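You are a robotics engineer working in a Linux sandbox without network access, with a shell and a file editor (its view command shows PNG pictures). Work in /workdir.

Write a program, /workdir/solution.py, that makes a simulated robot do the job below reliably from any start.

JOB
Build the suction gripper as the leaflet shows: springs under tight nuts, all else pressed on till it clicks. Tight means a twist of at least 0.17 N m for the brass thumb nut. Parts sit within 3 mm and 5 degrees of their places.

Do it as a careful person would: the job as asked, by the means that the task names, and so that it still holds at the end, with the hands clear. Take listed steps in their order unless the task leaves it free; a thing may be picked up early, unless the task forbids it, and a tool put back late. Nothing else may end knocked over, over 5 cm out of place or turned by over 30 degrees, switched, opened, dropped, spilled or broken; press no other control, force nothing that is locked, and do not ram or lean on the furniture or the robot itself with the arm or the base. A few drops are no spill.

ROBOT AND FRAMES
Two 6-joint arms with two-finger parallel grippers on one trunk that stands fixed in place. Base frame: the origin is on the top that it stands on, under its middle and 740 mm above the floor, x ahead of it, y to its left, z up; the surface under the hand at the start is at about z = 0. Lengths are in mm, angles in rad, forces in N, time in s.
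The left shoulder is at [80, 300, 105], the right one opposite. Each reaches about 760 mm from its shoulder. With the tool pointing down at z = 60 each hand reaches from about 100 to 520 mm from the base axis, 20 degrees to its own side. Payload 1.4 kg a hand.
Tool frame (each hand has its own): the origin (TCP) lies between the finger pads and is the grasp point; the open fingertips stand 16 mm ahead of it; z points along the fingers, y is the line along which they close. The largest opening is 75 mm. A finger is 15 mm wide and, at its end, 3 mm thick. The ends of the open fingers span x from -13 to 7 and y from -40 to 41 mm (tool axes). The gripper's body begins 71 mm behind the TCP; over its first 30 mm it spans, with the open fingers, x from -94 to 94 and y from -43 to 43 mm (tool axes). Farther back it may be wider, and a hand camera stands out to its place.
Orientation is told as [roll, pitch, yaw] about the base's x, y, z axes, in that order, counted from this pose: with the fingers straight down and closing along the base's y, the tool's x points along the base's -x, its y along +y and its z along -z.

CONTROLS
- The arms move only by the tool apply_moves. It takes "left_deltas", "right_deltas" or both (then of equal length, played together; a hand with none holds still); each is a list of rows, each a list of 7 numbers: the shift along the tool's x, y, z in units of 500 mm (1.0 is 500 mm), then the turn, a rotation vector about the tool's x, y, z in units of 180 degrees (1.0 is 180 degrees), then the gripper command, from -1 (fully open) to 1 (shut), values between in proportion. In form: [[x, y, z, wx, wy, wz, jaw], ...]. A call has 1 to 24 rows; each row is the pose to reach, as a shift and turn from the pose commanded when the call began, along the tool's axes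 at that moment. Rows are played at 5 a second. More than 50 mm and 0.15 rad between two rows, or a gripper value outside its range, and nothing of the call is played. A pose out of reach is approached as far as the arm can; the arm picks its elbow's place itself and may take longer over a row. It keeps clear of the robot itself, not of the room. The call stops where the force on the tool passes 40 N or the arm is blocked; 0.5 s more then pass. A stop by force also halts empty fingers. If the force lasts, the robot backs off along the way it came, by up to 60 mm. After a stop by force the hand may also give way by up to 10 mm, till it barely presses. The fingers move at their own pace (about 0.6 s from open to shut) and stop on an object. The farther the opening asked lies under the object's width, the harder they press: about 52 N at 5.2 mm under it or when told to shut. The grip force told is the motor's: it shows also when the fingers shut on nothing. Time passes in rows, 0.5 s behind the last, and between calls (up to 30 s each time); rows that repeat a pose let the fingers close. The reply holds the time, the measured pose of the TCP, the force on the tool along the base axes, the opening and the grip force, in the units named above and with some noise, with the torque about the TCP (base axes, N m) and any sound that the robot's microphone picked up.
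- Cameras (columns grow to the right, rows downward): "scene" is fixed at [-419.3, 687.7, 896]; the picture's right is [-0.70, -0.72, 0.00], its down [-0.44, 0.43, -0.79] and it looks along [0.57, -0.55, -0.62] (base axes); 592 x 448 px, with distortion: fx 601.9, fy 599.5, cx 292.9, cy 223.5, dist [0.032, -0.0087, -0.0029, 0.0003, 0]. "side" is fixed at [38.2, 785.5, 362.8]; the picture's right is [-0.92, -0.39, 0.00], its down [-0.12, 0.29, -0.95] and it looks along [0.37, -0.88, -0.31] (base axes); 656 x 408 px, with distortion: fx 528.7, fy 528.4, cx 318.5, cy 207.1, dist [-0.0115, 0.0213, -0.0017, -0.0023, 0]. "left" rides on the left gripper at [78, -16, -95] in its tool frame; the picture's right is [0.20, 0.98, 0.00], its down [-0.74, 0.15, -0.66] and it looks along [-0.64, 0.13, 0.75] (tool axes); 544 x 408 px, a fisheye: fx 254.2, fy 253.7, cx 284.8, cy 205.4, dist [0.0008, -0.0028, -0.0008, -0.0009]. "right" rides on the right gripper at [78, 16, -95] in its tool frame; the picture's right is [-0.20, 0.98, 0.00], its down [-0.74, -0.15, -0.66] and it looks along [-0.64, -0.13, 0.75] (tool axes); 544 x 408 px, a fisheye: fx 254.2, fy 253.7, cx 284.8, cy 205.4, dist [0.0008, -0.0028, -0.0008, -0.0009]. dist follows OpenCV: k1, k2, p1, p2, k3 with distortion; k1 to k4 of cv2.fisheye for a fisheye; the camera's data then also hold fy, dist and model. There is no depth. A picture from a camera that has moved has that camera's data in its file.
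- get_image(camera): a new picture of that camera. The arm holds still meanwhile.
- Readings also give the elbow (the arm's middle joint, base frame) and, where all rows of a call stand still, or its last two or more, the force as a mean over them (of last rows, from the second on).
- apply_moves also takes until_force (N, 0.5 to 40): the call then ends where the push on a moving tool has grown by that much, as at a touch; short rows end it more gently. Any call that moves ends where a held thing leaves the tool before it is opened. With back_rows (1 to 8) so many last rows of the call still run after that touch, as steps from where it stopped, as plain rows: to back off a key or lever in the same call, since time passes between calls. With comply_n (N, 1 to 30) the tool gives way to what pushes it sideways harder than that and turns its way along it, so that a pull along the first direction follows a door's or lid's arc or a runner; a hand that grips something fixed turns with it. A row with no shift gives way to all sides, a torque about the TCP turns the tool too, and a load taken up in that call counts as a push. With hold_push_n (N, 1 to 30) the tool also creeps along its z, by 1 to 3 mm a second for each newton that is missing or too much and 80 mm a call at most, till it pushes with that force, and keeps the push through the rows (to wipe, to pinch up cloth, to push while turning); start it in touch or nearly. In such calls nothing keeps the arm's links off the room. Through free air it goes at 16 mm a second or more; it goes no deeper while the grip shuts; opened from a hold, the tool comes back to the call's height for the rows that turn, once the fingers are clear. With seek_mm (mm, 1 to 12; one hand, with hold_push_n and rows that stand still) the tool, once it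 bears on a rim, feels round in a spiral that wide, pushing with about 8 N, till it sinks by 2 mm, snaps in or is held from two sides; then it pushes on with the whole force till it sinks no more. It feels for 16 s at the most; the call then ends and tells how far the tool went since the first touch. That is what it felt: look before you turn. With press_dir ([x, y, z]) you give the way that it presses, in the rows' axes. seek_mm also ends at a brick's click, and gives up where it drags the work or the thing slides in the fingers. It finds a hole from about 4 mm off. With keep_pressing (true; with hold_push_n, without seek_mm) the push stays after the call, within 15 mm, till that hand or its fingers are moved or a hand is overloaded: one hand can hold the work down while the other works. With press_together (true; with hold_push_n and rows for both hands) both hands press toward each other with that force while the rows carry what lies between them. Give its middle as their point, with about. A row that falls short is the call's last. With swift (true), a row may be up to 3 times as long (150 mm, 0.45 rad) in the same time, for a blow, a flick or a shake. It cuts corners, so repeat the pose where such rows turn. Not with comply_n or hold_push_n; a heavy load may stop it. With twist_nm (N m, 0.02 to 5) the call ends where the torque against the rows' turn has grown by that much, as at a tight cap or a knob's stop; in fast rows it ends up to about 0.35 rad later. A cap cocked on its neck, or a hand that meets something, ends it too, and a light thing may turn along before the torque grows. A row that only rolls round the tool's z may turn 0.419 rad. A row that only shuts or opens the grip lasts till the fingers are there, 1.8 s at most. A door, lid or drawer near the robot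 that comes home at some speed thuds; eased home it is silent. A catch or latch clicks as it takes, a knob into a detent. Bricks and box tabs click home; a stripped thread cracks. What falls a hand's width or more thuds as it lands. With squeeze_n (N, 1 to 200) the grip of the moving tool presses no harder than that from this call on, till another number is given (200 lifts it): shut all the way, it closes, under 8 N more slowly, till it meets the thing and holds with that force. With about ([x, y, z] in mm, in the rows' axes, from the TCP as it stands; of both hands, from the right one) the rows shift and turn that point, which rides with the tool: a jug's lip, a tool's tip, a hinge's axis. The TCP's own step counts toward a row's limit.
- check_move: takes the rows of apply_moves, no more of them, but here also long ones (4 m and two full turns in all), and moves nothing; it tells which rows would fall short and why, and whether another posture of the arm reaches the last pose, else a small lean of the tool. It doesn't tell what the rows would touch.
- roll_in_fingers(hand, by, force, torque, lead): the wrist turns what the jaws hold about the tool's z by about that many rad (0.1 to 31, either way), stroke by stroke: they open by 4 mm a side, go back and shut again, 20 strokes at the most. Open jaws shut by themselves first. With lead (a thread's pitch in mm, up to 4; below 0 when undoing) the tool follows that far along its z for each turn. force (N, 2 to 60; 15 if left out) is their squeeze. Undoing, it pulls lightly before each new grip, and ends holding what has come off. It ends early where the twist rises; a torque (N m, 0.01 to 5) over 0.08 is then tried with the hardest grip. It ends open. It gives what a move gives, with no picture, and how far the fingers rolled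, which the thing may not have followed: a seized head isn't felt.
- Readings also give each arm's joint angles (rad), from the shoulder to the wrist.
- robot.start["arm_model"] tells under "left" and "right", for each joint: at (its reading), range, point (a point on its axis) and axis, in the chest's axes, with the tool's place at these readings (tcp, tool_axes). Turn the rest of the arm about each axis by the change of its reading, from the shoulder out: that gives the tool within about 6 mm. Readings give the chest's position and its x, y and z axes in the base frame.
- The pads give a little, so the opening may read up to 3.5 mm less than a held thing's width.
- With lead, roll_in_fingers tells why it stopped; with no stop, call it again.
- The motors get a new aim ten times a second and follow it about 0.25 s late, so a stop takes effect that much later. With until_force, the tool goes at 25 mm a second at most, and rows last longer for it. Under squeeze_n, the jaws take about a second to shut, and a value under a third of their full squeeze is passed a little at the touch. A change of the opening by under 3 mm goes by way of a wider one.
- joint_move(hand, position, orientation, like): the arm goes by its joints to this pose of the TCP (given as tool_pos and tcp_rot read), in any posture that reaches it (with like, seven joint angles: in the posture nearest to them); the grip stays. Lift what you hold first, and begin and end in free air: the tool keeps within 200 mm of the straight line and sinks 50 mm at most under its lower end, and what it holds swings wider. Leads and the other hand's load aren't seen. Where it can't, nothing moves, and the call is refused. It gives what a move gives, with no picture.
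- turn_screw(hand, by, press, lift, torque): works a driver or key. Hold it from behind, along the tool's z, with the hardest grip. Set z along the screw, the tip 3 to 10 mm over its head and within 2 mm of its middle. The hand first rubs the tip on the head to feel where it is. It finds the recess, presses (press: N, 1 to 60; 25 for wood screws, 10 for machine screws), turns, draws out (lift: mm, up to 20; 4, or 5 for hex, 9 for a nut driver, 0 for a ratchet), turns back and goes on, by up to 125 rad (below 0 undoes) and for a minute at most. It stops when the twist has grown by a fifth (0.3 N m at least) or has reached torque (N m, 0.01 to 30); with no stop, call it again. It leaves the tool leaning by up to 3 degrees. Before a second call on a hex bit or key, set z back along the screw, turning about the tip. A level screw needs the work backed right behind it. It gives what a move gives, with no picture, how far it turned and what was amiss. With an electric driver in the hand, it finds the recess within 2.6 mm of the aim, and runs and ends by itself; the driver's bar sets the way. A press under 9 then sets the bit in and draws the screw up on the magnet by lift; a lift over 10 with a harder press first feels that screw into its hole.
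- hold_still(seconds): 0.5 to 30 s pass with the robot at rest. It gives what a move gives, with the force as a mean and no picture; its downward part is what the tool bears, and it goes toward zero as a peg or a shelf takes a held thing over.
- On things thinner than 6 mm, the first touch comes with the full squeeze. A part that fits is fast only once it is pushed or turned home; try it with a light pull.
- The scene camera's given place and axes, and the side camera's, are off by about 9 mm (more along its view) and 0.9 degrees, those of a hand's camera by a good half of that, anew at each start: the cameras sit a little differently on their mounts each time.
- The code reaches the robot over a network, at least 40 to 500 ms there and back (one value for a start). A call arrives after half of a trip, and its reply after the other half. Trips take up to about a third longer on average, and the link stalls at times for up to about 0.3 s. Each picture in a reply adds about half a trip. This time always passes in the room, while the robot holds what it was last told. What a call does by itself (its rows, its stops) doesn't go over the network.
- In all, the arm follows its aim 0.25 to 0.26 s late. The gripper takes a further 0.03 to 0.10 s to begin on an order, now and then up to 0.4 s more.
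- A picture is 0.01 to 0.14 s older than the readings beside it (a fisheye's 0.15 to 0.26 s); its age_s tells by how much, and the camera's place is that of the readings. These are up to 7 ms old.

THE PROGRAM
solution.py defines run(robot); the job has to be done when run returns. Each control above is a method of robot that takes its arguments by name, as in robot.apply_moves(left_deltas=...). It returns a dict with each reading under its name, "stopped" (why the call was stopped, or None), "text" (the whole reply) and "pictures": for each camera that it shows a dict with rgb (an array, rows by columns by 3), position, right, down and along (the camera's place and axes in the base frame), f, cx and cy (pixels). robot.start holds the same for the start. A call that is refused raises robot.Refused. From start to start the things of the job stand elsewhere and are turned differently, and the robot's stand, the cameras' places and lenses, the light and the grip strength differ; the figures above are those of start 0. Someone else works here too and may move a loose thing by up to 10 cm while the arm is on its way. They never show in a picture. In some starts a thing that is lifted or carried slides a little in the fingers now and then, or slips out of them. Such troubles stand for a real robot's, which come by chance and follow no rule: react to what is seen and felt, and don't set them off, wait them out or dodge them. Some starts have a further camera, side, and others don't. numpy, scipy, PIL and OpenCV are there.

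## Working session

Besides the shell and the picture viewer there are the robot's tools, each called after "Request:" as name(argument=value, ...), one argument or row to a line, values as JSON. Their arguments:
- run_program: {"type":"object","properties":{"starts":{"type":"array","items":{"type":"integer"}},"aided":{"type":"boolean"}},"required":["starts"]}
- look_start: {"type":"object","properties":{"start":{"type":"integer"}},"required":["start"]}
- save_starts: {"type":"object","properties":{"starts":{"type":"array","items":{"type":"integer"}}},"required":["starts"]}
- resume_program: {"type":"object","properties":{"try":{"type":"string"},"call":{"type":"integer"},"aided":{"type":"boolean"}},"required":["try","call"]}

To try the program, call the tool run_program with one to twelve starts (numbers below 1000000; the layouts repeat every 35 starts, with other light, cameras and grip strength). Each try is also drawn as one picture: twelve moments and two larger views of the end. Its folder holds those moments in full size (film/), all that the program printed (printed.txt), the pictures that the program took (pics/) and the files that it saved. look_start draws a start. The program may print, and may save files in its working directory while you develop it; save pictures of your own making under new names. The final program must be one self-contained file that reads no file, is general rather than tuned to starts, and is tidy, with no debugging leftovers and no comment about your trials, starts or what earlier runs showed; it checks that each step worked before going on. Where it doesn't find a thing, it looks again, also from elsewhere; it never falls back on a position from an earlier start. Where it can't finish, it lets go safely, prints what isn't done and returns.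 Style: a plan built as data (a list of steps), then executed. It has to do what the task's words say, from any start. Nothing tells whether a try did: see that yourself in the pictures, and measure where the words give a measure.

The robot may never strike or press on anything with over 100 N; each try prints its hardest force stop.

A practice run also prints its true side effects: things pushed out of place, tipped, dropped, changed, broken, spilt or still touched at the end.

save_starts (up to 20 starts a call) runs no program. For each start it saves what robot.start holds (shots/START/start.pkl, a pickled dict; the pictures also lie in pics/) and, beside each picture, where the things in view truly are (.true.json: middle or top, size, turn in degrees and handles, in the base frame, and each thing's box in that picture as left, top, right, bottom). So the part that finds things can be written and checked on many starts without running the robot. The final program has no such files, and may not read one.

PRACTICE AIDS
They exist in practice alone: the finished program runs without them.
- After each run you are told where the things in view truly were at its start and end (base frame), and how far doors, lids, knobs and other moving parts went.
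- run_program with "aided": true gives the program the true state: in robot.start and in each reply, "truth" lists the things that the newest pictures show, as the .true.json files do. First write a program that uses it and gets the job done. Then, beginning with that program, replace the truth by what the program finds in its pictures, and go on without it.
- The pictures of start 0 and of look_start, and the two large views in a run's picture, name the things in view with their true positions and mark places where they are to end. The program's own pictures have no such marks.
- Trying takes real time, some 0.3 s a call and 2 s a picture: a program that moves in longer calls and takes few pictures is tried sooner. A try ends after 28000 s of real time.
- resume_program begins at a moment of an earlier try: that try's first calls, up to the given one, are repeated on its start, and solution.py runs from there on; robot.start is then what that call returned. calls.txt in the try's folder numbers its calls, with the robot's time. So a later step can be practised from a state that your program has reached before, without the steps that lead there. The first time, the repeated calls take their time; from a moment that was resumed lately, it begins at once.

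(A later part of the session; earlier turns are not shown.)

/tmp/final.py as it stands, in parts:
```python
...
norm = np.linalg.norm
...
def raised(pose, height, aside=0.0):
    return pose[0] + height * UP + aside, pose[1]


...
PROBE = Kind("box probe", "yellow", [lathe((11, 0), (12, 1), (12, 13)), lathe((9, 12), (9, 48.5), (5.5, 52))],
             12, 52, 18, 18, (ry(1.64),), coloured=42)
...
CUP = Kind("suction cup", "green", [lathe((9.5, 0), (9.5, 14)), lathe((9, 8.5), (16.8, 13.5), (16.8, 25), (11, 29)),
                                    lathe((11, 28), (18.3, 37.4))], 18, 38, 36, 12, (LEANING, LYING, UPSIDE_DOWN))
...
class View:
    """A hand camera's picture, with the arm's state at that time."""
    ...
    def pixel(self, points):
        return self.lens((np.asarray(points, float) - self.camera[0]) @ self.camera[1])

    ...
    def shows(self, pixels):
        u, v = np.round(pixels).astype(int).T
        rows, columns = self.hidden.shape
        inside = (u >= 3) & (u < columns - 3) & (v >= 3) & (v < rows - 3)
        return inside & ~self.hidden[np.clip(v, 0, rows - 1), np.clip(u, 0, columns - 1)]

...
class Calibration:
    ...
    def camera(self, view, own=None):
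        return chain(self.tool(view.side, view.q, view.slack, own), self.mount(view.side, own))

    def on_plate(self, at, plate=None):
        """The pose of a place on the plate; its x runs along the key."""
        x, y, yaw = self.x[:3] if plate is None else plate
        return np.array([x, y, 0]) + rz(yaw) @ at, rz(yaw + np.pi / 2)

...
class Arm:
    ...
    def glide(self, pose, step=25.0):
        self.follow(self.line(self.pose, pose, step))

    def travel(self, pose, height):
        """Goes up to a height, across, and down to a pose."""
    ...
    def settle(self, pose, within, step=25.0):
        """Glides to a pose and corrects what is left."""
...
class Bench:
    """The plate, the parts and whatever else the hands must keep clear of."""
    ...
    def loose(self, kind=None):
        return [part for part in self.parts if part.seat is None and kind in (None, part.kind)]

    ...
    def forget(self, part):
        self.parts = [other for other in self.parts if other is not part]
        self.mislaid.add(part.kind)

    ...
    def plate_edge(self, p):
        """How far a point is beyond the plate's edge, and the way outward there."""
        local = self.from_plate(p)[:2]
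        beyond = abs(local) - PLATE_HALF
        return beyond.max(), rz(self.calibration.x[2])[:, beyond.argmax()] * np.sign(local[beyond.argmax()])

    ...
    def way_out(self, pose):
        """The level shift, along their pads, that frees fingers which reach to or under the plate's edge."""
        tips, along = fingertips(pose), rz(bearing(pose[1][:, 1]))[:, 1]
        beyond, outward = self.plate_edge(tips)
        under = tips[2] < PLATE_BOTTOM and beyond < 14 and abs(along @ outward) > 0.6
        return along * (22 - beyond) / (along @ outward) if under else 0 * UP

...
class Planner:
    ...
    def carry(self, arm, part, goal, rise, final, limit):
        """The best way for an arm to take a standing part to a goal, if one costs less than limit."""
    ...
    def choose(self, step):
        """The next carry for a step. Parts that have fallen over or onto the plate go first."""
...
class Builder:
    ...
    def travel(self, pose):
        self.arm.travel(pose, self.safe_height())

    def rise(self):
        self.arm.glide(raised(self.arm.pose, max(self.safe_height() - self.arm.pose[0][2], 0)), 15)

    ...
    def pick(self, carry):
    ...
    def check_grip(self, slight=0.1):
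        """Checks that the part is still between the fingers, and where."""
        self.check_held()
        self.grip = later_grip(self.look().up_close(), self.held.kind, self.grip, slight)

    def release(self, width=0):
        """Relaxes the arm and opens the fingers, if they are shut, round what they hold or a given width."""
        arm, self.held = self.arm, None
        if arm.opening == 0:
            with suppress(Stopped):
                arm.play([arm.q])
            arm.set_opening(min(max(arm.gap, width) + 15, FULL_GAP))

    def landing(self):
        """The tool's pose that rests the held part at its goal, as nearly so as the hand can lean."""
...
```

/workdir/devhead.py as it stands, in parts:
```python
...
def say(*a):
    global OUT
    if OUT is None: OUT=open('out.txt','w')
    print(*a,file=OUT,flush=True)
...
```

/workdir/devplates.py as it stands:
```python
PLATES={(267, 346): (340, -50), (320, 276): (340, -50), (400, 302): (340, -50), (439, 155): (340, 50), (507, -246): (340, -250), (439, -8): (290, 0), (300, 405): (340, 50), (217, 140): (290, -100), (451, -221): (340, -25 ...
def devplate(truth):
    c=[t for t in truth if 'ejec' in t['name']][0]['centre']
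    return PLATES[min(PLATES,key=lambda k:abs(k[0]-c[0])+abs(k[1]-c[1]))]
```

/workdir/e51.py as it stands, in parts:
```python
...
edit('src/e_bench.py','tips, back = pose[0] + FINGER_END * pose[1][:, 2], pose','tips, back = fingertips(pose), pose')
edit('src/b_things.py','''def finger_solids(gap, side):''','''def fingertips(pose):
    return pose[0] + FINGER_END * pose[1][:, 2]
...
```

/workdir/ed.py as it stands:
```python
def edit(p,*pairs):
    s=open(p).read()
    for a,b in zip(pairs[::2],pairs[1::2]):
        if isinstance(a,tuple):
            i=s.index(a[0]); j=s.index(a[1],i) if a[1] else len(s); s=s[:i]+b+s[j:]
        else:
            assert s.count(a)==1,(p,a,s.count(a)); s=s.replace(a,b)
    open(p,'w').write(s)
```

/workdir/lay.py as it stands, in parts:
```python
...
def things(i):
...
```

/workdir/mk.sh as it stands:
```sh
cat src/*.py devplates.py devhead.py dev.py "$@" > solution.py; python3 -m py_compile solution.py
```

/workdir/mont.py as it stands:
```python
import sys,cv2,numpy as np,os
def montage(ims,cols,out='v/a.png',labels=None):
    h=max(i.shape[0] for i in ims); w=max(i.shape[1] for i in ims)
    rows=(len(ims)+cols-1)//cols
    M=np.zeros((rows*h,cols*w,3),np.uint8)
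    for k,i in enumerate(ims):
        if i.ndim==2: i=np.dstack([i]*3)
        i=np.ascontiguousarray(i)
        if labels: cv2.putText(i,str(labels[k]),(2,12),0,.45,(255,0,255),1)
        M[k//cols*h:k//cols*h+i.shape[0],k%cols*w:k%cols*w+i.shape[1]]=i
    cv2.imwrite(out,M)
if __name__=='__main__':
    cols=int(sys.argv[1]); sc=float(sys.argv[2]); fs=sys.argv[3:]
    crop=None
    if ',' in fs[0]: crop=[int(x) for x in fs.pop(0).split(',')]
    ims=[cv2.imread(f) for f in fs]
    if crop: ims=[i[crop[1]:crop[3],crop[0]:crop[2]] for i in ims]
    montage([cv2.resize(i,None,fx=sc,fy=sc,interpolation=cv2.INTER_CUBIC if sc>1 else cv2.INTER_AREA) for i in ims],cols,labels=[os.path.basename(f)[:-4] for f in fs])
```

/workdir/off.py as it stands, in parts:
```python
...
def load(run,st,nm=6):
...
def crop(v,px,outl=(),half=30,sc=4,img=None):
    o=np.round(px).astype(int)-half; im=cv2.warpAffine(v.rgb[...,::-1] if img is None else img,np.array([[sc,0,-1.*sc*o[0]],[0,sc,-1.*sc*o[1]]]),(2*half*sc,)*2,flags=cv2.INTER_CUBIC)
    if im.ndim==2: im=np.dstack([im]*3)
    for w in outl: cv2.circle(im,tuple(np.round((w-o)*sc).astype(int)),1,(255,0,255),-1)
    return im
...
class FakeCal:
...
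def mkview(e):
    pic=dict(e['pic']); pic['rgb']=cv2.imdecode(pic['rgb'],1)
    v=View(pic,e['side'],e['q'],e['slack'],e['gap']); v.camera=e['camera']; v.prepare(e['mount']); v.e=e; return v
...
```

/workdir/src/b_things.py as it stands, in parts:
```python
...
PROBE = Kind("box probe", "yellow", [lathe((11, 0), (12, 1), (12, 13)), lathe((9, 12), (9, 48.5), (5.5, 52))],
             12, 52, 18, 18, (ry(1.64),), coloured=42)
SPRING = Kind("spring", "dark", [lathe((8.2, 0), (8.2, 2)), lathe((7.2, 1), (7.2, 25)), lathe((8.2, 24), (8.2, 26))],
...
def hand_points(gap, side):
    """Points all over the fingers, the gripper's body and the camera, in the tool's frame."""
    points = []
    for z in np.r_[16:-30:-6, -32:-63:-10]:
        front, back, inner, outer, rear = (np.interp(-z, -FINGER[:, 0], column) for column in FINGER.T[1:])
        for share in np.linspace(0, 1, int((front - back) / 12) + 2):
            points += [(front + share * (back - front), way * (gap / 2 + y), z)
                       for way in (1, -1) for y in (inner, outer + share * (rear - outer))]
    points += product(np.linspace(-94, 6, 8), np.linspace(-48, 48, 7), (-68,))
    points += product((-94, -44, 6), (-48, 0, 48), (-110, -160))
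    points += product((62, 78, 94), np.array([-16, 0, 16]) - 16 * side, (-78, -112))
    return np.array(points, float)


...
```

View /workdir/v/a.png

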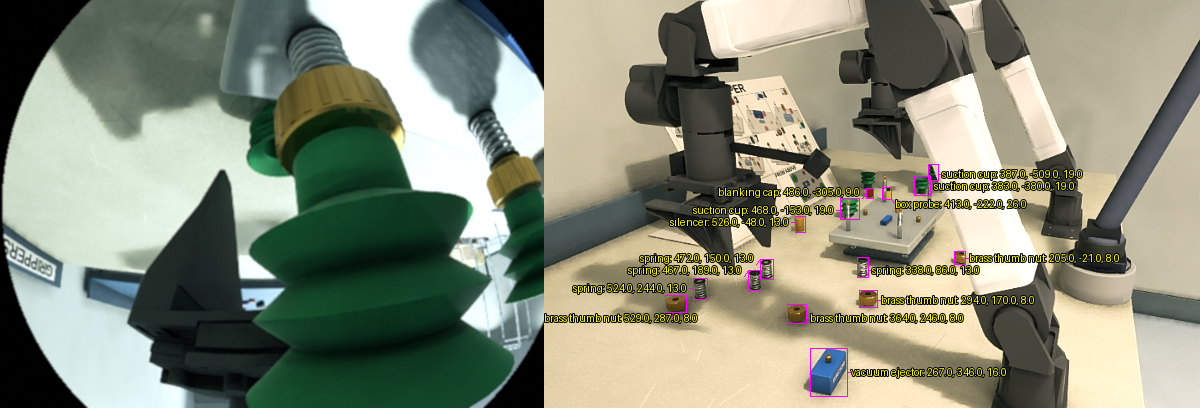

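```bash
cd /workdir && cat > e53.py <<'E'
from ed import edit
edit('src/b_things.py','''product((-94, -44, 6), (-48, 0, 48), (-110, -160))''','''product((-94, -44, 6), np.linspace(-48, 48, 5), (-110, -160))''',
'product((62, 78, 94), np.array','product((24, 43, 62, 78, 94), np.array',
"the gripper's body and the camera, in","the gripper's body and the camera with its boom, in",
'12, 52, 18, 18, (ry','12, 52, 18, 20, (ry')
E
python3 e53.py; (timeout 560 python3 t14.py 1 0 18 > /tmp/a.txt &  timeout 560 python3 t14.py 2 18 35 > /tmp/b.txt; wait); cat /tmp/a.txt /tmp/b.txt | cut -c1-200
```

```text
0 8s r1 r1 l1 r3 r1 r-0 l4 l2 l1 r1 r3 l2 l1 r3 r2 r1
1 18s r1 r5(6.3 [ 261. -318.]) l2 r1 l3 r-0 l4 l5(2.7 [244. 168.]) r-0(2.7 [-60. 118.]) r1 r1 l2 l2 r3 r2 r3
2 7s r1 r1 l2 l2 r3 r4 l4 l2 l1 r2 l4 l2 l5 r3 r2 r3
3 6s r3 r1 l-0 l2 l2 r2 l2 l1 l1 l3 l2 l1 l-0 l1 r4 r2
4 10s r1 r4 r2 r1 r1 r2 r2 r2 l5 r1 r-0 r4 r4 r2 r2 r2
5 13s r1 r1 l2 l1 r1 r1 l2 l1 l-0 l3 l2 l-2 r-3(3.0 [  15. -125.]) r3 r2 r4
6 5s r2 r1 l1 l1 l2 r2 l2 l2 l1 l3 l2 l2 l-2 l2 l1 r2
7 6s r1 r1 l2 l2 r1 r1 l5 l2 l3 r1 r1 l2 l2 r2 r1 r1
8 11s r1 r2 r1 r5(2.5 [221. 230.]) r5 r1 r2 r4 l5(2.5 [183. 318.]) r1 r1 r-0 l5 r1 r1 r1
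9 7s r3 r1 l-0 l1 r2 r2 l2 l2 l2 l3 l2 l2 l1 l4 r4 r4
10 9s r1 r1 r2 r1 r2 r1 r3 l3 l4 r1 r2 l3 l2 r2 r1 r1
11 2s l1 r3 l1 l1 l1 l2 l1 l1 l1 l2 l1 l1 l1 l1 l1 l-2
12 7s r1 r-0 l1 l1 r2 r1 r-0 l2 l1 r1 r1 l2 r2 r3 r2 r4
13 8s r1 r-2 l2 l1 l2 r1 r1 l2 l1 r2 l3 l1 l1 r3 r2 r1
14 8s r1 r1 >l3 l1 l1 r1 r2 l3 l2 l1 r1 l2 l2 l1 r3 r2 r1
15 10s r1 r1 l2 r1 r1 r1 r2 l2 r1 r3 l5 l2 l1 r2 r2 r2
16 6s r2 r1 l1 l3 r1 l3 l2 l1 l1 l3 l2 l1 l1 l4 r4 r2
17 9s r1 r2 r2 r2 r-0 r1 r1 r2 r1 r1 r-2 l3 l2 r2 r2 r2
18 16s r3 r5(2.6 [ 236. -336.]) l1 l2 r-2(4.1 [ -10. -119.]) r2 l2 l2 l2 l3 l2 l3 r4 r2 l2 l4
19 12s l1(2.8 [  23. -125.]) r5(5.9 [ 260. -240.]) >l4 l1 l1 r2 r3 l2 l1 l4 l3 l2 l1 l1 l1 r4 r3
20 9s r2 r1 l1 l1 r1 l3 l2 l2 l3 l3 l2 l2 l4 l1 r4 r4
21 8s r3 r-0 l5 l2 r3 l3 l2 l2 l2 r3 l2 l2 l3 l3 r4 l5
22 11s r1 r1 l1 r3 r1 r2 r-2 l5 r-2(2.5 [  -1. -123.]) r1 l2 l1 l1 r3 r2 r1
23 11s r1 r1 r1 r2 r4 r1 r1 r3 l3 r1 r4 l3 l3 r2 r2 r2
24 9s r2 r4 r3 r1 r1 r1 r1 l4 l2 r1 r1 r1 r2 r2 r1 r1
25 10s r1 r1 r1 r2 r1 r1 r5 l4 l4 r1 r-2 r3 l3 r2 r1 r1
26 5s r2 l2 r3 l1 l1 l3 l1 l1 r4 r2 l1 l1 l-0 l1 l1 r3
27 9s r1 r1 r5(2.5 [175. 222.]) r1 r-0 r1 r2 r4 r5(2.7 [229. 209.]) r1 r1 r2 r1 r2 r1 r3
28 9s r1 r2 r4(3.1 [106.  89.]) l2 r1 r3 r4 l2 l1 r1 l4 l2 l3 l2 r2 r-0
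29 9s r1 r1 r1 r1 r-0 r1 r1 l3 l2 r1 r1 r1 l2 r2 r1 r2
30 7s r1 r1 l3 l3 r1 r1 r3 l3 l2 r2 r1 r1 r1 r2 r1 r1
31 4s l1 r1 >r4 l1 l1 l1 l2 l1 l1 l1 l2 l1 l1 l1 l1 r5 r-2
32 10s r1 r2 >l5(7.1 [168.  82.]) r1 l2 r1 r2 l4 l3 l1 r2 r3 l2 l2 l3 r2 r3
33 12s r1 r-3(2.6 [  31. -125.]) r1 l2 r1 r1 r2 l2 l4 r1 l4 l2 l2 r3 r2 r2
34 9s r1 r1 >l3 r1 r1 r2 r1 r1 l3 l4 r1 r2 l3 l2 r2 r1 r1
```

```bash
cd /workdir && cat > m3.py <<'E'
WATCH=4200
RNG=np.random.default_rng(int(time.time()*1e6)%2**31); SEEN=set(); COUNT=[0]
_fetch=Builder.fetch
def _ff(s,step):
    new=step not in SEEN; SEEN.add(step)
    if not new or step.kind in (CUP,PROBE) or RNG.random()>.35 or COUNT[0]>=3: return _fetch(s,step)
    part=s.planner.choose(step).part; c=None
    for k in range(6):
        at=(RNG.uniform(-60,60),RNG.choice((-1,1))*RNG.uniform(97,113)) if RNG.random()<.75 else (RNG.choice((-1,1))*(64+step.kind.radius),RNG.uniform(-80,80))
        goal=s.calibration.on_plate((*at,0))
        if not part.upright or any(norm((p.middle-goal[0])[:2])<45 for p in s.bench.loose() if p is not part): continue
        for arm in s.arms: c=s.planner.carry(arm,part,goal,30,False,c.cost if c else np.inf) or c
        if c: break
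    if not c: return _fetch(s,step)
    say('>> INJECT under',at,c.cost); COUNT[0]+=1
    s.pick(c); out=s.bench.way_out(s.landing())
    s.travel(raised(s.landing(),55,out*1.3)); s.check_grip(); s.arm.settle(raised(s.landing(),3,out*1.3),2,6); s.arm.glide(raised(s.landing(),1.5),6); s.arm.glide(raised(s.landing(),-2),6)
    s.release(); s.arm.glide(raised(s.arm.pose,1,out*1.2),6); s.rise(); s.travel(raised(c.grasp,130)); s.bench.forget(part); say('>> INJECTED')
Builder.fetch=_ff
main=job
E
sh mk.sh m3.py
```

```text
(no output)
```

Request:
run_program(
  starts=[0,1,5,7,10,11,13,17,18,19],
  aided=true,
)

```text
start 0: the program ran to its end; ended at 3661 s after 1573 calls; force stops 1, the hardest at 40 N; side effects: none; picture: runs/034_start0/film.png
truly, at the start (base frame, mm): spring middle [467.0, 189.0, 13.0], turned 146.0 degrees; spring middle [338.0, 86.0, 13.0], turned 8.0 degrees; spring middle [472.0, 150.0, 13.0], turned 6.0 degrees; spring middle [524.0, 244.0, 13.0], turned 174.0 degrees; vacuum ejector middle [267.0, 346.0, 16.0], turned -85.0 degrees; silencer middle [526.0, -48.0, 13.0], turned 155.0 degrees; box probe middle [413.0, -222.0, 26.0], turned 116.0 degrees; blanking cap middle [213.0, -235.0, 9.0], turned -144.0 degrees; blanking cap middle [486.0, -305.0, 9.0], turned -180.0 degrees; brass thumb nut middle [364.0, 246.0, 8.0], turned -115.0 degrees; suction cup middle [468.0, -153.0, 19.0], turned -72.0 degrees; brass thumb nut middle [205.0, -21.0, 8.0], turned 35.0 degrees; suction cup middle [383.0, -380.0, 19.0], turned 17.0 degrees; brass thumb nut middle [294.0, 170.0, 8.0], turned -174.0 degrees; suction cup middle [387.0, -509.0, 19.0], turned -13.0 degrees; brass thumb nut middle [529.0, 287.0, 8.0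], turned 157.0 degrees
truly, at the end (base frame, mm): spring middle [295.0, -134.0, 63.0], turned 100.0 degrees; spring middle [384.0, 35.0, 63.0], turned 64.0 degrees; spring middle [385.0, -135.0, 63.0], turned -64.0 degrees; spring middle [380.0, 52.0, 13.0], turned 13.0 degrees; vacuum ejector middle [340.0, -26.0, 66.0], turned 90.0 degrees; silencer middle [340.0, -26.0, 87.0], turned -35.0 degrees; box probe middle [340.0, -88.0, 76.0], turned 141.0 degrees; blanking cap middle [290.0, -50.0, 59.0], turned -96.0 degrees; blanking cap middle [390.0, -50.0, 59.0], turned 12.0 degrees; brass thumb nut middle [364.0, 246.0, 8.0], turned -115.0 degrees; suction cup middle [468.0, -153.0, 19.0], turned -72.0 degrees; brass thumb nut middle [205.0, -21.0, 8.0], turned 35.0 degrees; suction cup middle [383.0, -380.0, 19.0], turned 17.0 degrees; brass thumb nut middle [294.0, 170.0, 8.0], turned -174.0 degrees; suction cup middle [387.0, -509.0, 19.0], turned -13.0 degrees; brass thumb nut middle [529.0, 287.0, 8.0], turned 157.0 degrees
Trying again, as the right arm was stopped: stopped in row 5 (right hand): the force on the tool passed its limit at 40 N (the readings are from after the stop); the commanded pose is now the measured one.
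Trying again, as something is in the way of the right arm.
Trying again, as the spring is no longer where it was.
Trying again, as no spring within reach.
Trying again, as no spring within reach.
Giving up, as no spring was found.
Not done: the spring at (-45, 85) on the plate.
Not done: the brass thumb nut at (45, -85) on the plate.
Not done: the brass thumb nut at (-45, -85) on the plate.
Not done: the brass thumb nut at (45, 85) on the plate.
Not done: the brass thumb nut at (-45, 85) on the plate.
Not done: the suction cup at (-45, 85) on the plate.
Not done: the suction cup at (45, 85) on the plate.
Not done: the suction cup at (-45, -85) on the plate.
Not done: the suction cup at (45, -85) on the plate.

start 1: the program ran to its end; ended at 4387 s after 1807 calls; force stops 0; side effects: none; picture: runs/034_start1/film.png
truly, at the start (base frame, mm): spring middle [466.0, 208.0, 13.0], turned 15.0 degrees; spring middle [436.0, -118.0, 13.0], turned 51.0 degrees; spring middle [280.0, 68.0, 13.0], turned 86.0 degrees; spring middle [584.0, 118.0, 13.0], turned 143.0 degrees; vacuum ejector middle [320.0, 276.0, 16.0], turned 107.0 degrees; silencer middle [191.0, 99.0, 13.0], turned -55.0 degrees; box probe middle [459.0, 52.0, 26.0], turned -119.0 degrees; blanking cap middle [200.0, -225.0, 9.0], turned -160.0 degrees; blanking cap middle [601.0, -368.0, 9.0], turned -21.0 degrees; brass thumb nut middle [374.0, -213.0, 8.0], turned 110.0 degrees; suction cup middle [335.0, -380.0, 19.0], turned -152.0 degrees; brass thumb nut middle [537.0, 348.0, 8.0], turned 20.0 degrees; suction cup middle [432.0, -240.0, 19.0], turned 87.0 degrees; brass thumb nut middle [479.0, -110.0, 8.0], turned 159.0 degrees; suction cup middle [544.0, -117.0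, 19.0], turned 74.0 degrees; brass thumb nut middle [388.0, 235.0, 8.0], turned 148.0 degrees
truly, at the end (base frame, mm): spring middle [376.0, -166.0, 13.0], turned 56.0 degrees; spring middle [415.0, -128.0, 13.0], turned 50.0 degrees; spring middle [385.0, -136.0, 63.0], turned -36.0 degrees; spring middle [295.0, -135.0, 63.0], turned 86.0 degrees; vacuum ejector middle [340.0, -26.0, 66.0], turned -90.0 degrees; silencer middle [340.0, -26.0, 87.0], turned -88.0 degrees; box probe middle [340.0, -88.0, 76.0], turned -141.0 degrees; blanking cap middle [290.0, -50.0, 59.0], turned -105.0 degrees; blanking cap middle [390.0, -50.0, 59.0], turned -22.0 degrees; brass thumb nut middle [374.0, -213.0, 8.0], turned 110.0 degrees; suction cup middle [335.0, -380.0, 19.0], turned -152.0 degrees; brass thumb nut middle [537.0, 348.0, 8.0], turned 20.0 degrees; suction cup middle [432.0, -240.0, 19.0], turned 87.0 degrees; brass thumb nut middle [479.0, -110.0, 8.0], turned 159.0 degrees; suction cup middle [544.0, -117.0, 19.0], turned 74.0 degrees; brass thumb nut middle [388.0, 235.0, 8.0], turned 148.0 degrees
Trying again, as the blanking cap is no longer where it was.
Trying again, as the blanking cap is no longer where it was.
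Giving up, as no spring was found.
Not done: the spring at (45, 85) on the plate.
Not done: the spring at (-45, 85) on the plate.
Not done: the brass thumb nut at (45, -85) on the plate.
Not done: the brass thumb nut at (-45, -85) on the plate.
Not done: the brass thumb nut at (45, 85) on the plate.
Not done: the brass thumb nut at (-45, 85) on the plate.
Not done: the suction cup at (-45, 85) on the plate.
Not done: the suction cup at (45, 85) on the plate.
Not done: the suction cup at (-45, -85) on the plate.
Not done: the suction cup at (45, -85) on the plate.

start 5: the program ran to its end; ended at 1977 s after 866 calls; force stops 0; side effects: none; picture: runs/034_start5/film.png
truly, at the start (base frame, mm): spring middle [191.0, 90.0, 13.0], turned -33.0 degrees; spring middle [192.0, 448.0, 13.0], turned 89.0 degrees; spring middle [168.0, 18.0, 13.0], turned 90.0 degrees; spring middle [309.0, 248.0, 13.0], turned 93.0 degrees; vacuum ejector middle [439.0, -8.0, 16.0], turned -44.0 degrees; silencer middle [417.0, 251.0, 13.0], turned 31.0 degrees; box probe middle [328.0, -175.0, 26.0], turned 76.0 degrees; blanking cap middle [291.0, -487.0, 9.0], turned -166.0 degrees; blanking cap middle [218.0, -354.0, 9.0], turned 127.0 degrees; brass thumb nut middle [363.0, 214.0, 8.0], turned 100.0 degrees; suction cup middle [421.0, -107.0, 19.0], turned -173.0 degrees; brass thumb nut middle [372.0, 103.0, 8.0], turned -119.0 degrees; suction cup middle [241.0, -129.0, 19.0], turned -42.0 degrees; brass thumb nut middle [305.0, -125.0, 8.0], turned -171.0 degrees; suction cup middle [310.0, -389.0, 19.0], turned -48.0 degrees; brass thumb nut middle [492.0, 169.0, 8.0], turned 81.0 degrees
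truly, at the end (base frame, mm): spring middle [245.0, 85.0, 63.0], turned 79.0 degrees; spring middle [335.0, -85.0, 63.0], turned -38.0 degrees; spring middle [245.0, -85.0, 63.0], turned 58.0 degrees; spring middle [334.0, 85.0, 63.0], turned 88.0 degrees; vacuum ejector middle [290.0, 24.0, 66.0], turned 90.0 degrees; silencer middle [290.0, 24.0, 87.0], turned -12.0 degrees; box probe middle [290.0, -38.0, 76.0], turned 100.0 degrees; blanking cap middle [240.0, 0.0, 59.0], turned 111.0 degrees; blanking cap middle [340.0, 0.0, 59.0], turned -144.0 degrees; brass thumb nut middle [245.0, -85.0, 84.0], turned 33.0 degrees; suction cup middle [245.0, 85.0, 113.0], turned -134.0 degrees; brass thumb nut middle [245.0, 85.0, 84.0], turned 38.0 degrees; suction cup middle [245.0, -85.0, 113.0], turned -83.0 degrees; brass thumb nut middle [335.0, 85.0, 84.0], turned -170.0 degrees; suction cup middle [335.0, 85.0, 113.0], turned 27.0 degrees; brass thumb nut middle [335.0, -85.0, 84.0], turned 111.0 degrees
Trying again, as the left arm was stopped: a pose was out of reach.
Trying again, as the left arm was stopped: stopped in row 3 (left hand): the held thing left the tool; the commanded pose is now the measured one.
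The gripper is built.

start 7: the program ran to its end; ended at 2208 s after 850 calls; force stops 0; side effects: none; picture: runs/034_start7/film.png
truly, at the start (base frame, mm): spring middle [106.0, -62.0, 13.0], turned -23.0 degrees; spring middle [491.0, 203.0, 13.0], turned -133.0 degrees; spring middle [298.0, 289.0, 13.0], turned 159.0 degrees; spring middle [513.0, 128.0, 13.0], turned -77.0 degrees; vacuum ejector middle [217.0, 140.0, 16.0], turned 2.0 degrees; silencer middle [344.0, 156.0, 13.0], turned 86.0 degrees; box probe middle [274.0, -279.0, 26.0], turned -116.0 degrees; blanking cap middle [393.0, -402.0, 9.0], turned 40.0 degrees; blanking cap middle [424.0, -340.0, 9.0], turned 93.0 degrees; brass thumb nut middle [425.0, -125.0, 8.0], turned 102.0 degrees; suction cup middle [92.0, -133.0, 19.0], turned 64.0 degrees; brass thumb nut middle [452.0, 61.0, 8.0], turned 28.0 degrees; suction cup middle [163.0, -61.0, 19.0], turned -65.0 degrees; brass thumb nut middle [271.0, 66.0, 8.0], turned 177.0 degrees; suction cup middle [140.0, -413.0, 19.0], turned 148.0 degrees; brass thumb nut middle [283.0, 355.0, 8.0], turned -64.0 degrees
truly, at the end (base frame, mm): spring middle [334.0, -15.0, 63.0], turned 168.0 degrees; spring middle [334.0, -185.0, 63.0], turned 107.0 degrees; spring middle [245.0, -185.0, 63.0], turned 167.0 degrees; spring middle [245.0, -14.0, 63.0], turned -49.0 degrees; vacuum ejector middle [290.0, -76.0, 66.0], turned -90.0 degrees; silencer middle [290.0, -76.0, 87.0], turned 53.0 degrees; box probe middle [290.0, -138.0, 76.0], turned -88.0 degrees; blanking cap middle [340.0, -100.0, 59.0], turned 94.0 degrees; blanking cap middle [240.0, -100.0, 59.0], turned 150.0 degrees; brass thumb nut middle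 [335.0, -185.0, 84.0], turned 80.0 degrees; suction cup middle [245.0, -15.0, 113.0], turned 103.0 degrees; brass thumb nut middle [335.0, -15.0, 84.0], turned -9.0 degrees; suction cup middle [335.0, -15.0, 113.0], turned -39.0 degrees; brass thumb nut middle [245.0, -185.0, 84.0], turned 129.0 degrees; suction cup middle [245.0, -185.0, 114.0], turned -90.0 degrees; brass thumb nut middle [245.0, -15.0, 84.0], turned -151.0 degrees
Trying again, as the blanking cap is no longer where it was.
Trying again, as the left arm was stopped: stopped in row 17 (left hand): the held thing left the tool; the commanded pose is now the measured one.
Trying again, as the left arm was stopped: stopped in row 1 (left hand): the held thing left the tool; the commanded pose is now the measured one.
The gripper is built.

start 10: the program ran to its end; ended at 2308 s after 1014 calls; force stops 0; side effects: none; picture: runs/034_start10/film.png
truly, at the start (base frame, mm): spring middle [284.0, 8.0, 13.0], turned 50.0 degrees; spring middle [503.0, -79.0, 13.0], turned 4.0 degrees; spring middle [406.0, -22.0, 13.0], turned -99.0 degrees; spring middle [499.0, 0.0, 13.0], turned 0.0 degrees; vacuum ejector middle [384.0, 25.0, 16.0], turned -26.0 degrees; silencer middle [445.0, -207.0, 13.0], turned 137.0 degrees; box probe middle [234.0, -202.0, 26.0], turned 36.0 degrees; blanking cap middle [348.0, -382.0, 9.0], turned 167.0 degrees; blanking cap middle [459.0, -265.0, 9.0], turned -164.0 degrees; brass thumb nut middle [273.0, 152.0, 8.0], turned -152.0 degrees; suction cup middle [405.0, -583.0, 19.0], turned 74.0 degrees; brass thumb nut middle [326.0, 271.0, 8.0], turned -98.0 degrees; suction cup middle [210.0, -547.0, 19.0], turned 84.0 degrees; brass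 thumb nut middle [508.0, 77.0, 8.0], turned 150.0 degrees; suction cup middle [244.0, -406.0, 19.0], turned 126.0 degrees; brass thumb nut middle [153.0, -98.0, 8.0], turned -33.0 degrees
truly, at the end (base frame, mm): spring middle [414.0, -215.0, 13.0], turned 34.0 degrees; spring middle [385.0, -235.0, 63.0], turned -12.0 degrees; spring middle [385.0, -66.0, 63.0], turned 77.0 degrees; spring middle [295.0, -235.0, 63.0], turned -6.0 degrees; vacuum ejector middle [340.0, -126.0, 66.0], turned 90.0 degrees; silencer middle [340.0, -126.0, 87.0], turned 155.0 degrees; box probe middle [340.0, -188.0, 76.0], turned -30.0 degrees; blanking cap middle [290.0, -150.0, 59.0], turned -144.0 degrees; blanking cap middle [390.0, -150.0, 59.0], turned -156.0 degrees; brass thumb nut middle [273.0, 152.0, 8.0], turned -152.0 degrees; suction cup middle [405.0, -583.0, 19.0], turned 74.0 degrees; brass thumb nut middle [326.0, 271.0, 8.0], turned -98.0 degrees; suction cup middle [210.0, -547.0, 19.0], turned 84.0 degrees; brass thumb nut middle [508.0, 77.0, 8.0], turned 150.0 degrees; suction cup middle [219.0, -391.0, 18.0], turned 13.0 degrees; brass thumb nut middle [153.0, -98.0, 8.0], turned -33.0 degrees
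Trying again, as no spring within reach.
Giving up, as no spring was found.
Not done: the spring at (-45, 85) on the plate.
Not done: the brass thumb nut at (45, -85) on the plate.
Not done: the brass thumb nut at (-45, -85) on the plate.
Not done: the brass thumb nut at (45, 85) on the plate.
Not done: the brass thumb nut at (-45, 85) on the plate.
Not done: the suction cup at (-45, 85) on the plate.
Not done: the suction cup at (45, 85) on the plate.
Not done: the suction cup at (-45, -85) on the plate.
Not done: the suction cup at (45, -85) on the plate.

start 11: the program ran to its end; ended at 1905 s after 849 calls; force stops 0; side effects: none; picture: runs/034_start11/film.png
truly, at the start (base frame, mm): spring middle [513.0, 426.0, 13.0], turned -50.0 degrees; spring middle [520.0, 357.0, 13.0], turned 154.0 degrees; spring middle [453.0, 466.0, 13.0], turned 137.0 degrees; spring middle [363.0, 586.0, 13.0], turned 158.0 degrees; vacuum ejector middle [272.0, 550.0, 16.0], turned 88.0 degrees; silencer middle [486.0, 152.0, 13.0], turned -128.0 degrees; box probe middle [449.0, 314.0, 26.0], turned -22.0 degrees; blanking cap middle [447.0, 141.0, 9.0], turned 176.0 degrees; blanking cap middle [335.0, -152.0, 9.0], turned 33.0 degrees; brass thumb nut middle [489.0, 218.0, 8.0], turned -89.0 degrees; suction cup middle [186.0, -16.0, 19.0], turned -19.0 degrees; brass thumb nut middle [396.0, 436.0, 8.0], turned 94.0 degrees; suction cup middle [326.0, 281.0, 19.0], turned -107.0 degrees; brass thumb nut middle [352.0, 343.0, 8.0], turned 123.0 degrees; suction cup middle [196.0, 119.0, 19.0], turned -117.0 degrees; brass thumb nut middle [383.0, 528.0, 8.0], turned 35.0 degrees
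truly, at the end (base frame, mm): spring middle [295.0, 235.0, 63.0], turned -121.0 degrees; spring middle [295.0, 65.0, 63.0], turned 100.0 degrees; spring middle [385.0, 236.0, 63.0], turned 116.0 degrees; spring middle [385.0, 65.0, 63.0], turned 74.0 degrees; vacuum ejector middle [340.0, 174.0, 66.0], turned -90.0 degrees; silencer middle [340.0, 174.0, 87.0], turned -133.0 degrees; box probe middle [340.0, 112.0, 76.0], turned -58.0 degrees; blanking cap middle [390.0, 150.0, 59.0], turned -178.0 degrees; blanking cap middle [290.0, 150.0, 59.0], turned 67.0 degrees; brass thumb nut middle [295.0, 235.0, 84.0], turned -133.0 degrees; suction cup middle [385.0, 235.0, 113.0], turned 36.0 degrees; brass thumb nut middle [295.0, 65.0, 84.0], turned 10.0 degrees; suction cup middle [295.0, 65.0, 113.0], turned -148.0 degrees; brass thumb nut middle [385.0, 235.0, 84.0], turned 80.0 degrees; suction cup middle [296.0, 235.0, 113.0], turned -80.0 degrees; brass thumb nut middle [385.0, 65.0, 84.0], turned -51.0 degrees
Trying again, as the blanking cap has shifted in the fingers.
The gripper is built.

start 13: the program ran to its end; ended at 2240 s after 927 calls; force stops 0; side effects: none; picture: runs/034_start13/film.png
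truly, at the start (base frame, mm): spring middle [418.0, -76.0, 13.0], turned -54.0 degrees; spring middle [325.0, 244.0, 13.0], turned -139.0 degrees; spring middle [133.0, 76.0, 13.0], turned -47.0 degrees; spring middle [197.0, 212.0, 13.0], turned 112.0 degrees; vacuum ejector middle [419.0, 7.0, 16.0], turned 169.0 degrees; silencer middle [477.0, 171.0, 13.0], turned 143.0 degrees; box probe middle [343.0, 129.0, 26.0], turned -180.0 degrees; blanking cap middle [396.0, -144.0, 9.0], turned 52.0 degrees; blanking cap middle [124.0, -215.0, 9.0], turned 52.0 degrees; brass thumb nut middle [449.0, 312.0, 8.0], turned -60.0 degrees; suction cup middle [354.0, -447.0, 19.0], turned -5.0 degrees; brass thumb nut middle [256.0, 155.0, 8.0], turned 101.0 degrees; suction cup middle [350.0, -214.0, 19.0], turned 114.0 degrees; brass thumb nut middle [429.0, 138.0, 8.0], turned -100.0 degrees; suction cup middle [467.0, -174.0, 19.0], turned 103.0 degrees; brass thumb nut middle [311.0, 315.0, 8.0], turned -126.0 degrees
truly, at the end (base frame, mm): spring middle [244.0, 35.0, 63.0], turned 178.0 degrees; spring middle [245.0, -135.0, 63.0], turned 164.0 degrees; spring middle [334.0, -135.0, 63.0], turned -95.0 degrees; spring middle [335.0, 36.0, 63.0], turned 64.0 degrees; vacuum ejector middle [290.0, -26.0, 66.0], turned 90.0 degrees; silencer middle [290.0, -26.0, 87.0], turned 94.0 degrees; box probe middle [290.0, -88.0, 76.0], turned 152.0 degrees; blanking cap middle [240.0, -50.0, 59.0], turned 127.0 degrees; blanking cap middle [340.0, -50.0, 59.0], turned 6.0 degrees; brass thumb nut middle [335.0, 35.0, 84.0], turned -123.0 degrees; suction cup middle [245.0, 35.0, 113.0], turned 82.0 degrees; brass thumb nut middle [335.0, -135.0, 84.0], turned 48.0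 degrees; suction cup middle [335.0, 35.0, 113.0], turned 148.0 degrees; brass thumb nut middle [245.0, -135.0, 84.0], turned -156.0 degrees; suction cup middle [246.0, -134.0, 113.0], turned 152.0 degrees; brass thumb nut middle [245.0, 35.0, 84.0], turned 160.0 degrees
Trying again, as the spring is no longer where it was.
Trying again, as the suction cup has shifted in the fingers.
The gripper is built.

start 17: the program ran to its end; ended at 3514 s after 1297 calls; force stops 0; side effects: none; picture: runs/034_start17/film.png
truly, at the start (base frame, mm): spring middle [251.0, 64.0, 13.0], turned 44.0 degrees; spring middle [433.0, -30.0, 13.0], turned 142.0 degrees; spring middle [302.0, 84.0, 13.0], turned 38.0 degrees; spring middle [233.0, 17.0, 13.0], turned -145.0 degrees; vacuum ejector middle [447.0, 21.0, 16.0], turned 26.0 degrees; silencer middle [138.0, 187.0, 13.0], turned -117.0 degrees; box probe middle [383.0, -246.0, 26.0], turned -144.0 degrees; blanking cap middle [495.0, -537.0, 9.0], turned -44.0 degrees; blanking cap middle [224.0, -461.0, 9.0], turned -28.0 degrees; brass thumb nut middle [473.0, -149.0, 8.0], turned 26.0 degrees; suction cup middle [498.0, -39.0, 19.0], turned 86.0 degrees; brass thumb nut middle [430.0, 169.0, 8.0], turned -63.0 degrees; suction cup middle [542.0, -335.0, 19.0], turned 65.0 degrees; brass thumb nut middle [339.0, 34.0, 8.0], turned -107.0 degrees; suction cup middle [466.0, -385.0, 19.0], turned 18.0 degrees; brass thumb nut middle [487.0, 187.0, 8.0], turned -111.0 degrees
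truly, at the end (base frame, mm): spring middle [385.0, -185.0, 63.0], turned 2.0 degrees; spring middle [384.0, -15.0, 63.0], turned 103.0 degrees; spring middle [295.0, -185.0, 63.0], turned 18.0 degrees; spring middle [318.0, -205.0, 13.0], turned -23.0 degrees; vacuum ejector middle [340.0, -76.0, 66.0], turned 90.0 degrees; silencer middle [340.0, -76.0, 87.0], turned -128.0 degrees; box probe middle [340.0, -138.0, 76.0], turned -70.0 degrees; blanking cap middle [390.0, -100.0, 59.0], turned 17.0 degrees; blanking cap middle [290.0, -100.0, 59.0], turned 58.0 degrees; brass thumb nut middle [473.0, -149.0, 8.0], turned 26.0 degrees; suction cup middle [498.0, -39.0, 19.0], turned 86.0 degrees; brass thumb nut middle [430.0, 169.0, 8.0], turned -63.0 degrees; suction cup middle [542.0, -335.0, 19.0], turned 65.0 degrees; brass thumb nut middle [339.0, 34.0, 8.0], turned -107.0 degrees; suction cup middle [466.0, -385.0, 19.0], turned 18.0 degrees; brass thumb nut middle [487.0, 187.0, 8.0], turned -111.0 degrees
Trying again, as the left arm was stopped: stopped in row 6 (left hand): the held thing left the tool; the commanded pose is now the measured one.
Trying again, as no spring within reach.
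Trying again, as something is in the way of the right arm.
Trying again, as the spring is no longer where it was.
Trying again, as the spring does not show between the fingers.
Trying again, as the spring is no longer where it was.
Trying again, as something is in the way of the right arm.
Trying again, as the spring is no longer where it was.
Giving up, as no spring was found.
Not done: the spring at (-45, 85) on the plate.
Not done: the brass thumb nut at (45, -85) on the plate.
Not done: the brass thumb nut at (-45, -85) on the plate.
Not done: the brass thumb nut at (45, 85) on the plate.
Not done: the brass thumb nut at (-45, 85) on the plate.
Not done: the suction cup at (-45, 85) on the plate.
Not done: the suction cup at (45, 85) on the plate.
Not done: the suction cup at (-45, -85) on the plate.
Not done: the suction cup at (45, -85) on the plate.

start 18: the program ran to its end; ended at 1624 s after 724 calls; force stops 0; side effects: none; picture: runs/034_start18/film.png
truly, at the start (base frame, mm): spring middle [506.0, 155.0, 13.0], turned -85.0 degrees; spring middle [184.0, 11.0, 13.0], turned 112.0 degrees; spring middle [304.0, 325.0, 13.0], turned 168.0 degrees; spring middle [255.0, 399.0, 13.0], turned 179.0 degrees; vacuum ejector middle [420.0, 236.0, 16.0], turned 77.0 degrees; silencer middle [497.0, 112.0, 13.0], turned 170.0 degrees; box probe middle [330.0, -69.0, 26.0], turned 98.0 degrees; blanking cap middle [364.0, -303.0, 9.0], turned 45.0 degrees; blanking cap middle [576.0, -286.0, 9.0], turned 12.0 degrees; brass thumb nut middle [399.0, -91.0, 8.0], turned 126.0 degrees; suction cup middle [434.0, 171.0, 19.0], turned -13.0 degrees; brass thumb nut middle [334.0, 374.0, 8.0], turned -43.0 degrees; suction cup middle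 [361.0, 190.0, 19.0], turned -8.0 degrees; brass thumb nut middle [528.0, 423.0, 8.0], turned -5.0 degrees; suction cup middle [405.0, -428.0, 19.0], turned -148.0 degrees; brass thumb nut middle [555.0, 327.0, 8.0], turned -112.0 degrees
truly, at the end (base frame, mm): spring middle [384.0, 135.0, 63.0], turned -104.0 degrees; spring middle [385.0, -35.0, 63.0], turned 80.0 degrees; spring middle [296.0, -35.0, 63.0], turned 129.0 degrees; spring middle [295.0, 136.0, 63.0], turned -166.0 degrees; vacuum ejector middle [340.0, 74.0, 66.0], turned -90.0 degrees; silencer middle [340.0, 74.0, 87.0], turned 131.0 degrees; box probe middle [340.0, 12.0, 76.0], turned 141.0 degrees; blanking cap middle [290.0, 50.0, 59.0], turned 102.0 degrees; blanking cap middle [390.0, 50.0, 59.0], turned 69.0 degrees; brass thumb nut middle [295.0, 135.0, 84.0], turned 87.0 degrees; suction cup middle [385.0, 134.0, 113.0], turned -101.0 degrees; brass thumb nut middle [385.0, -35.0, 84.0], turned -120.0 degrees; suction cup middle [295.0, -35.0, 113.0], turned 2.0 degrees; brass thumb nut middle [295.0, -35.0, 84.0], turned -95.0 degrees; suction cup middle [295.0, 135.0, 113.0], turned -66.0 degrees; brass thumb nut middle [385.0, 135.0, 84.0], turned 124.0 degrees
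Trying again, as the vacuum ejector is no longer where it was.
The gripper is built.

start 19: the program ran to its end; ended at 2353 s after 1010 calls; force stops 0; side effects: none; picture: runs/034_start19/film.png
truly, at the start (base frame, mm): spring middle [489.0, -57.0, 13.0], turned 118.0 degrees; spring middle [174.0, 45.0, 13.0], turned 79.0 degrees; spring middle [493.0, 400.0, 13.0], turned -153.0 degrees; spring middle [415.0, 264.0, 13.0], turned 89.0 degrees; vacuum ejector middle [549.0, 56.0, 16.0], turned 59.0 degrees; silencer middle [259.0, 439.0, 13.0], turned -177.0 degrees; box probe middle [399.0, -275.0, 26.0], turned 92.0 degrees; blanking cap middle [363.0, -75.0, 9.0], turned -94.0 degrees; blanking cap middle [600.0, -190.0, 9.0], turned -16.0 degrees; brass thumb nut middle [238.0, 212.0, 8.0], turned -158.0 degrees; suction cup middle [314.0, -375.0, 19.0], turned -156.0 degrees; brass thumb nut middle [375.0, 484.0, 8.0], turned 102.0 degrees; suction cup middle [118.0, -63.0, 19.0], turned 26.0 degrees; brass thumb nut middle [442.0, 341.0, 8.0], turned -10.0 degrees; suction cup middle [332.0, -284.0, 19.0], turned -58.0 degrees; brass thumb nut middle [556.0, 253.0, 8.0], turned 19.0 degrees
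truly, at the end (base frame, mm): spring middle [295.0, 134.0, 63.0], turned 153.0 degrees; spring middle [385.0, -35.0, 63.0], turned 43.0 degrees; spring middle [384.0, 135.0, 63.0], turned 166.0 degrees; spring middle [295.0, -34.0, 63.0], turned 40.0 degrees; vacuum ejector middle [340.0, 74.0, 66.0], turned -90.0 degrees; silencer middle [340.0, 74.0, 87.0], turned 110.0 degrees; box probe middle [340.0, 12.0, 76.0], turned -116.0 degrees; blanking cap middle [290.0, 50.0, 59.0], turned -76.0 degrees; blanking cap middle [390.0, 50.0, 59.0], turned 25.0 degrees; brass thumb nut middle [295.0, -35.0, 84.0], turned 134.0 degrees; suction cup middle [295.0, -35.0, 113.0], turned -88.0 degrees; brass thumb nut middle [385.0, -35.0, 84.0], turned 8.0 degrees; suction cup middle [295.0, 135.0, 113.0], turned 71.0 degrees; brass thumb nut middle [295.0, 135.0, 84.0], turned -61.0 degrees; suction cup middle [385.0, 135.0, 113.0], turned 43.0 degrees; brass thumb nut middle [385.0, 135.0, 84.0], turned -23.0 degrees
Trying again, as the blanking cap has shifted in the fingers.
Trying again, as the vacuum ejector has shifted in the fingers.
Trying again, as the right arm was stopped: stopped in row 11 (right hand): the held thing left the tool; the commanded pose is now the measured one.
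Trying again, as the right arm was stopped: stopped in row 6 (right hand): the held thing left the tool; the commanded pose is now the measured one.
Trying again, as the box probe has come off.
The gripper is built.
```

```bash
cd /workdir && for s in 0 1 5 7 10 11 13 17 18 19; do echo -n "$s: "; grep -B1 "INJECT under" runs/034_start$s/out.txt | grep -v "^--" | sed 's/np.float64//g; s/carry [a-z]* \([a-z ]*\)\[.*/\1/; s/>> INJECT under//; s/\.[0-9]*//g' | tr -d '\n'; echo; done; cat > t56.py <<'E'
from off import *
ims=[];lab=[]
for run,P in (('0',(380,52,13)),('1',(376,-166,13)),('1',(415,-128,13)),('17',(318,-205,13))):
    E=pickle.load(open(f'runs/034_start{run}/views.pkl','rb')); c=[]
    pl=np.array(devplates.devplate(lay.things(int(run))))
    for n in range(len(E)-75,len(E)):
        e=E[n]
        if 'camera' not in e: continue
        p=np.array(P,float); p[:2]+=e['plate'][:2]-pl
        v=View(dict(e['pic'],rgb=None),e['side'],e['q'],e['slack'],e['gap']); v.camera=e['camera']; px=v.pixel(p); d=v.camera[0]-p
        b=Bench(FakeCal(e['plate'])); out=b.plate_edge(p)[1]
        if 20<px[0]<520 and 10<px[1]<380 and norm(d)<330:
            v=mkview(e)
            if v.shows(px): c.append((-(d@out)/d[2],n,v,px))
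    c.sort(key=lambda x:x[0])
    for s,n,v,px in (c+c)[:6]: ims.append(crop(v,px,(),40,3)); lab.append(f'{run} {n} {-s:.1f}')
montage(ims,6,labels=lab)
E
timeout 300 python3 t56.py
```

```text
0: blanking cap  (-5, (-97)) 8silencer  (npint64(-73), -11) 4spring  (39, (101)) 5
1: vacuum ejector  (npint64(92), 35) 2spring  ((72), -76) 5spring  (35, (-112)) 9
5: blanking cap  (npint64(-73), -76) 3vacuum ejector  (npint64(92), 29) 2spring  (-53, (102)) 6
7: blanking cap  (46, (-110)) 3silencer  (3, (102)) 9spring  (19, (110)) 8
10: spring  ((72), -62) 5spring  (-54, (-108)) 7
11: blanking cap  (41, (108)) 5spring  ((-72), -78) 3spring  (28, (101)) 10
13: vacuum ejector  (npint64(92), 13) 2spring  (-34, (-109)) 5spring  (-1, (-103)) 5
17: vacuum ejector  (npint64(-92), -24) 6spring  (-16, (-99)) 6
18: blanking cap  (npint64(-73), 77) 6vacuum ejector  (npint64(-92), 44) 2spring  ((-72), 6) 3
19: brass thumb nut  (-3, (111)) 2brass thumb nut  (18, (99)) 9
```

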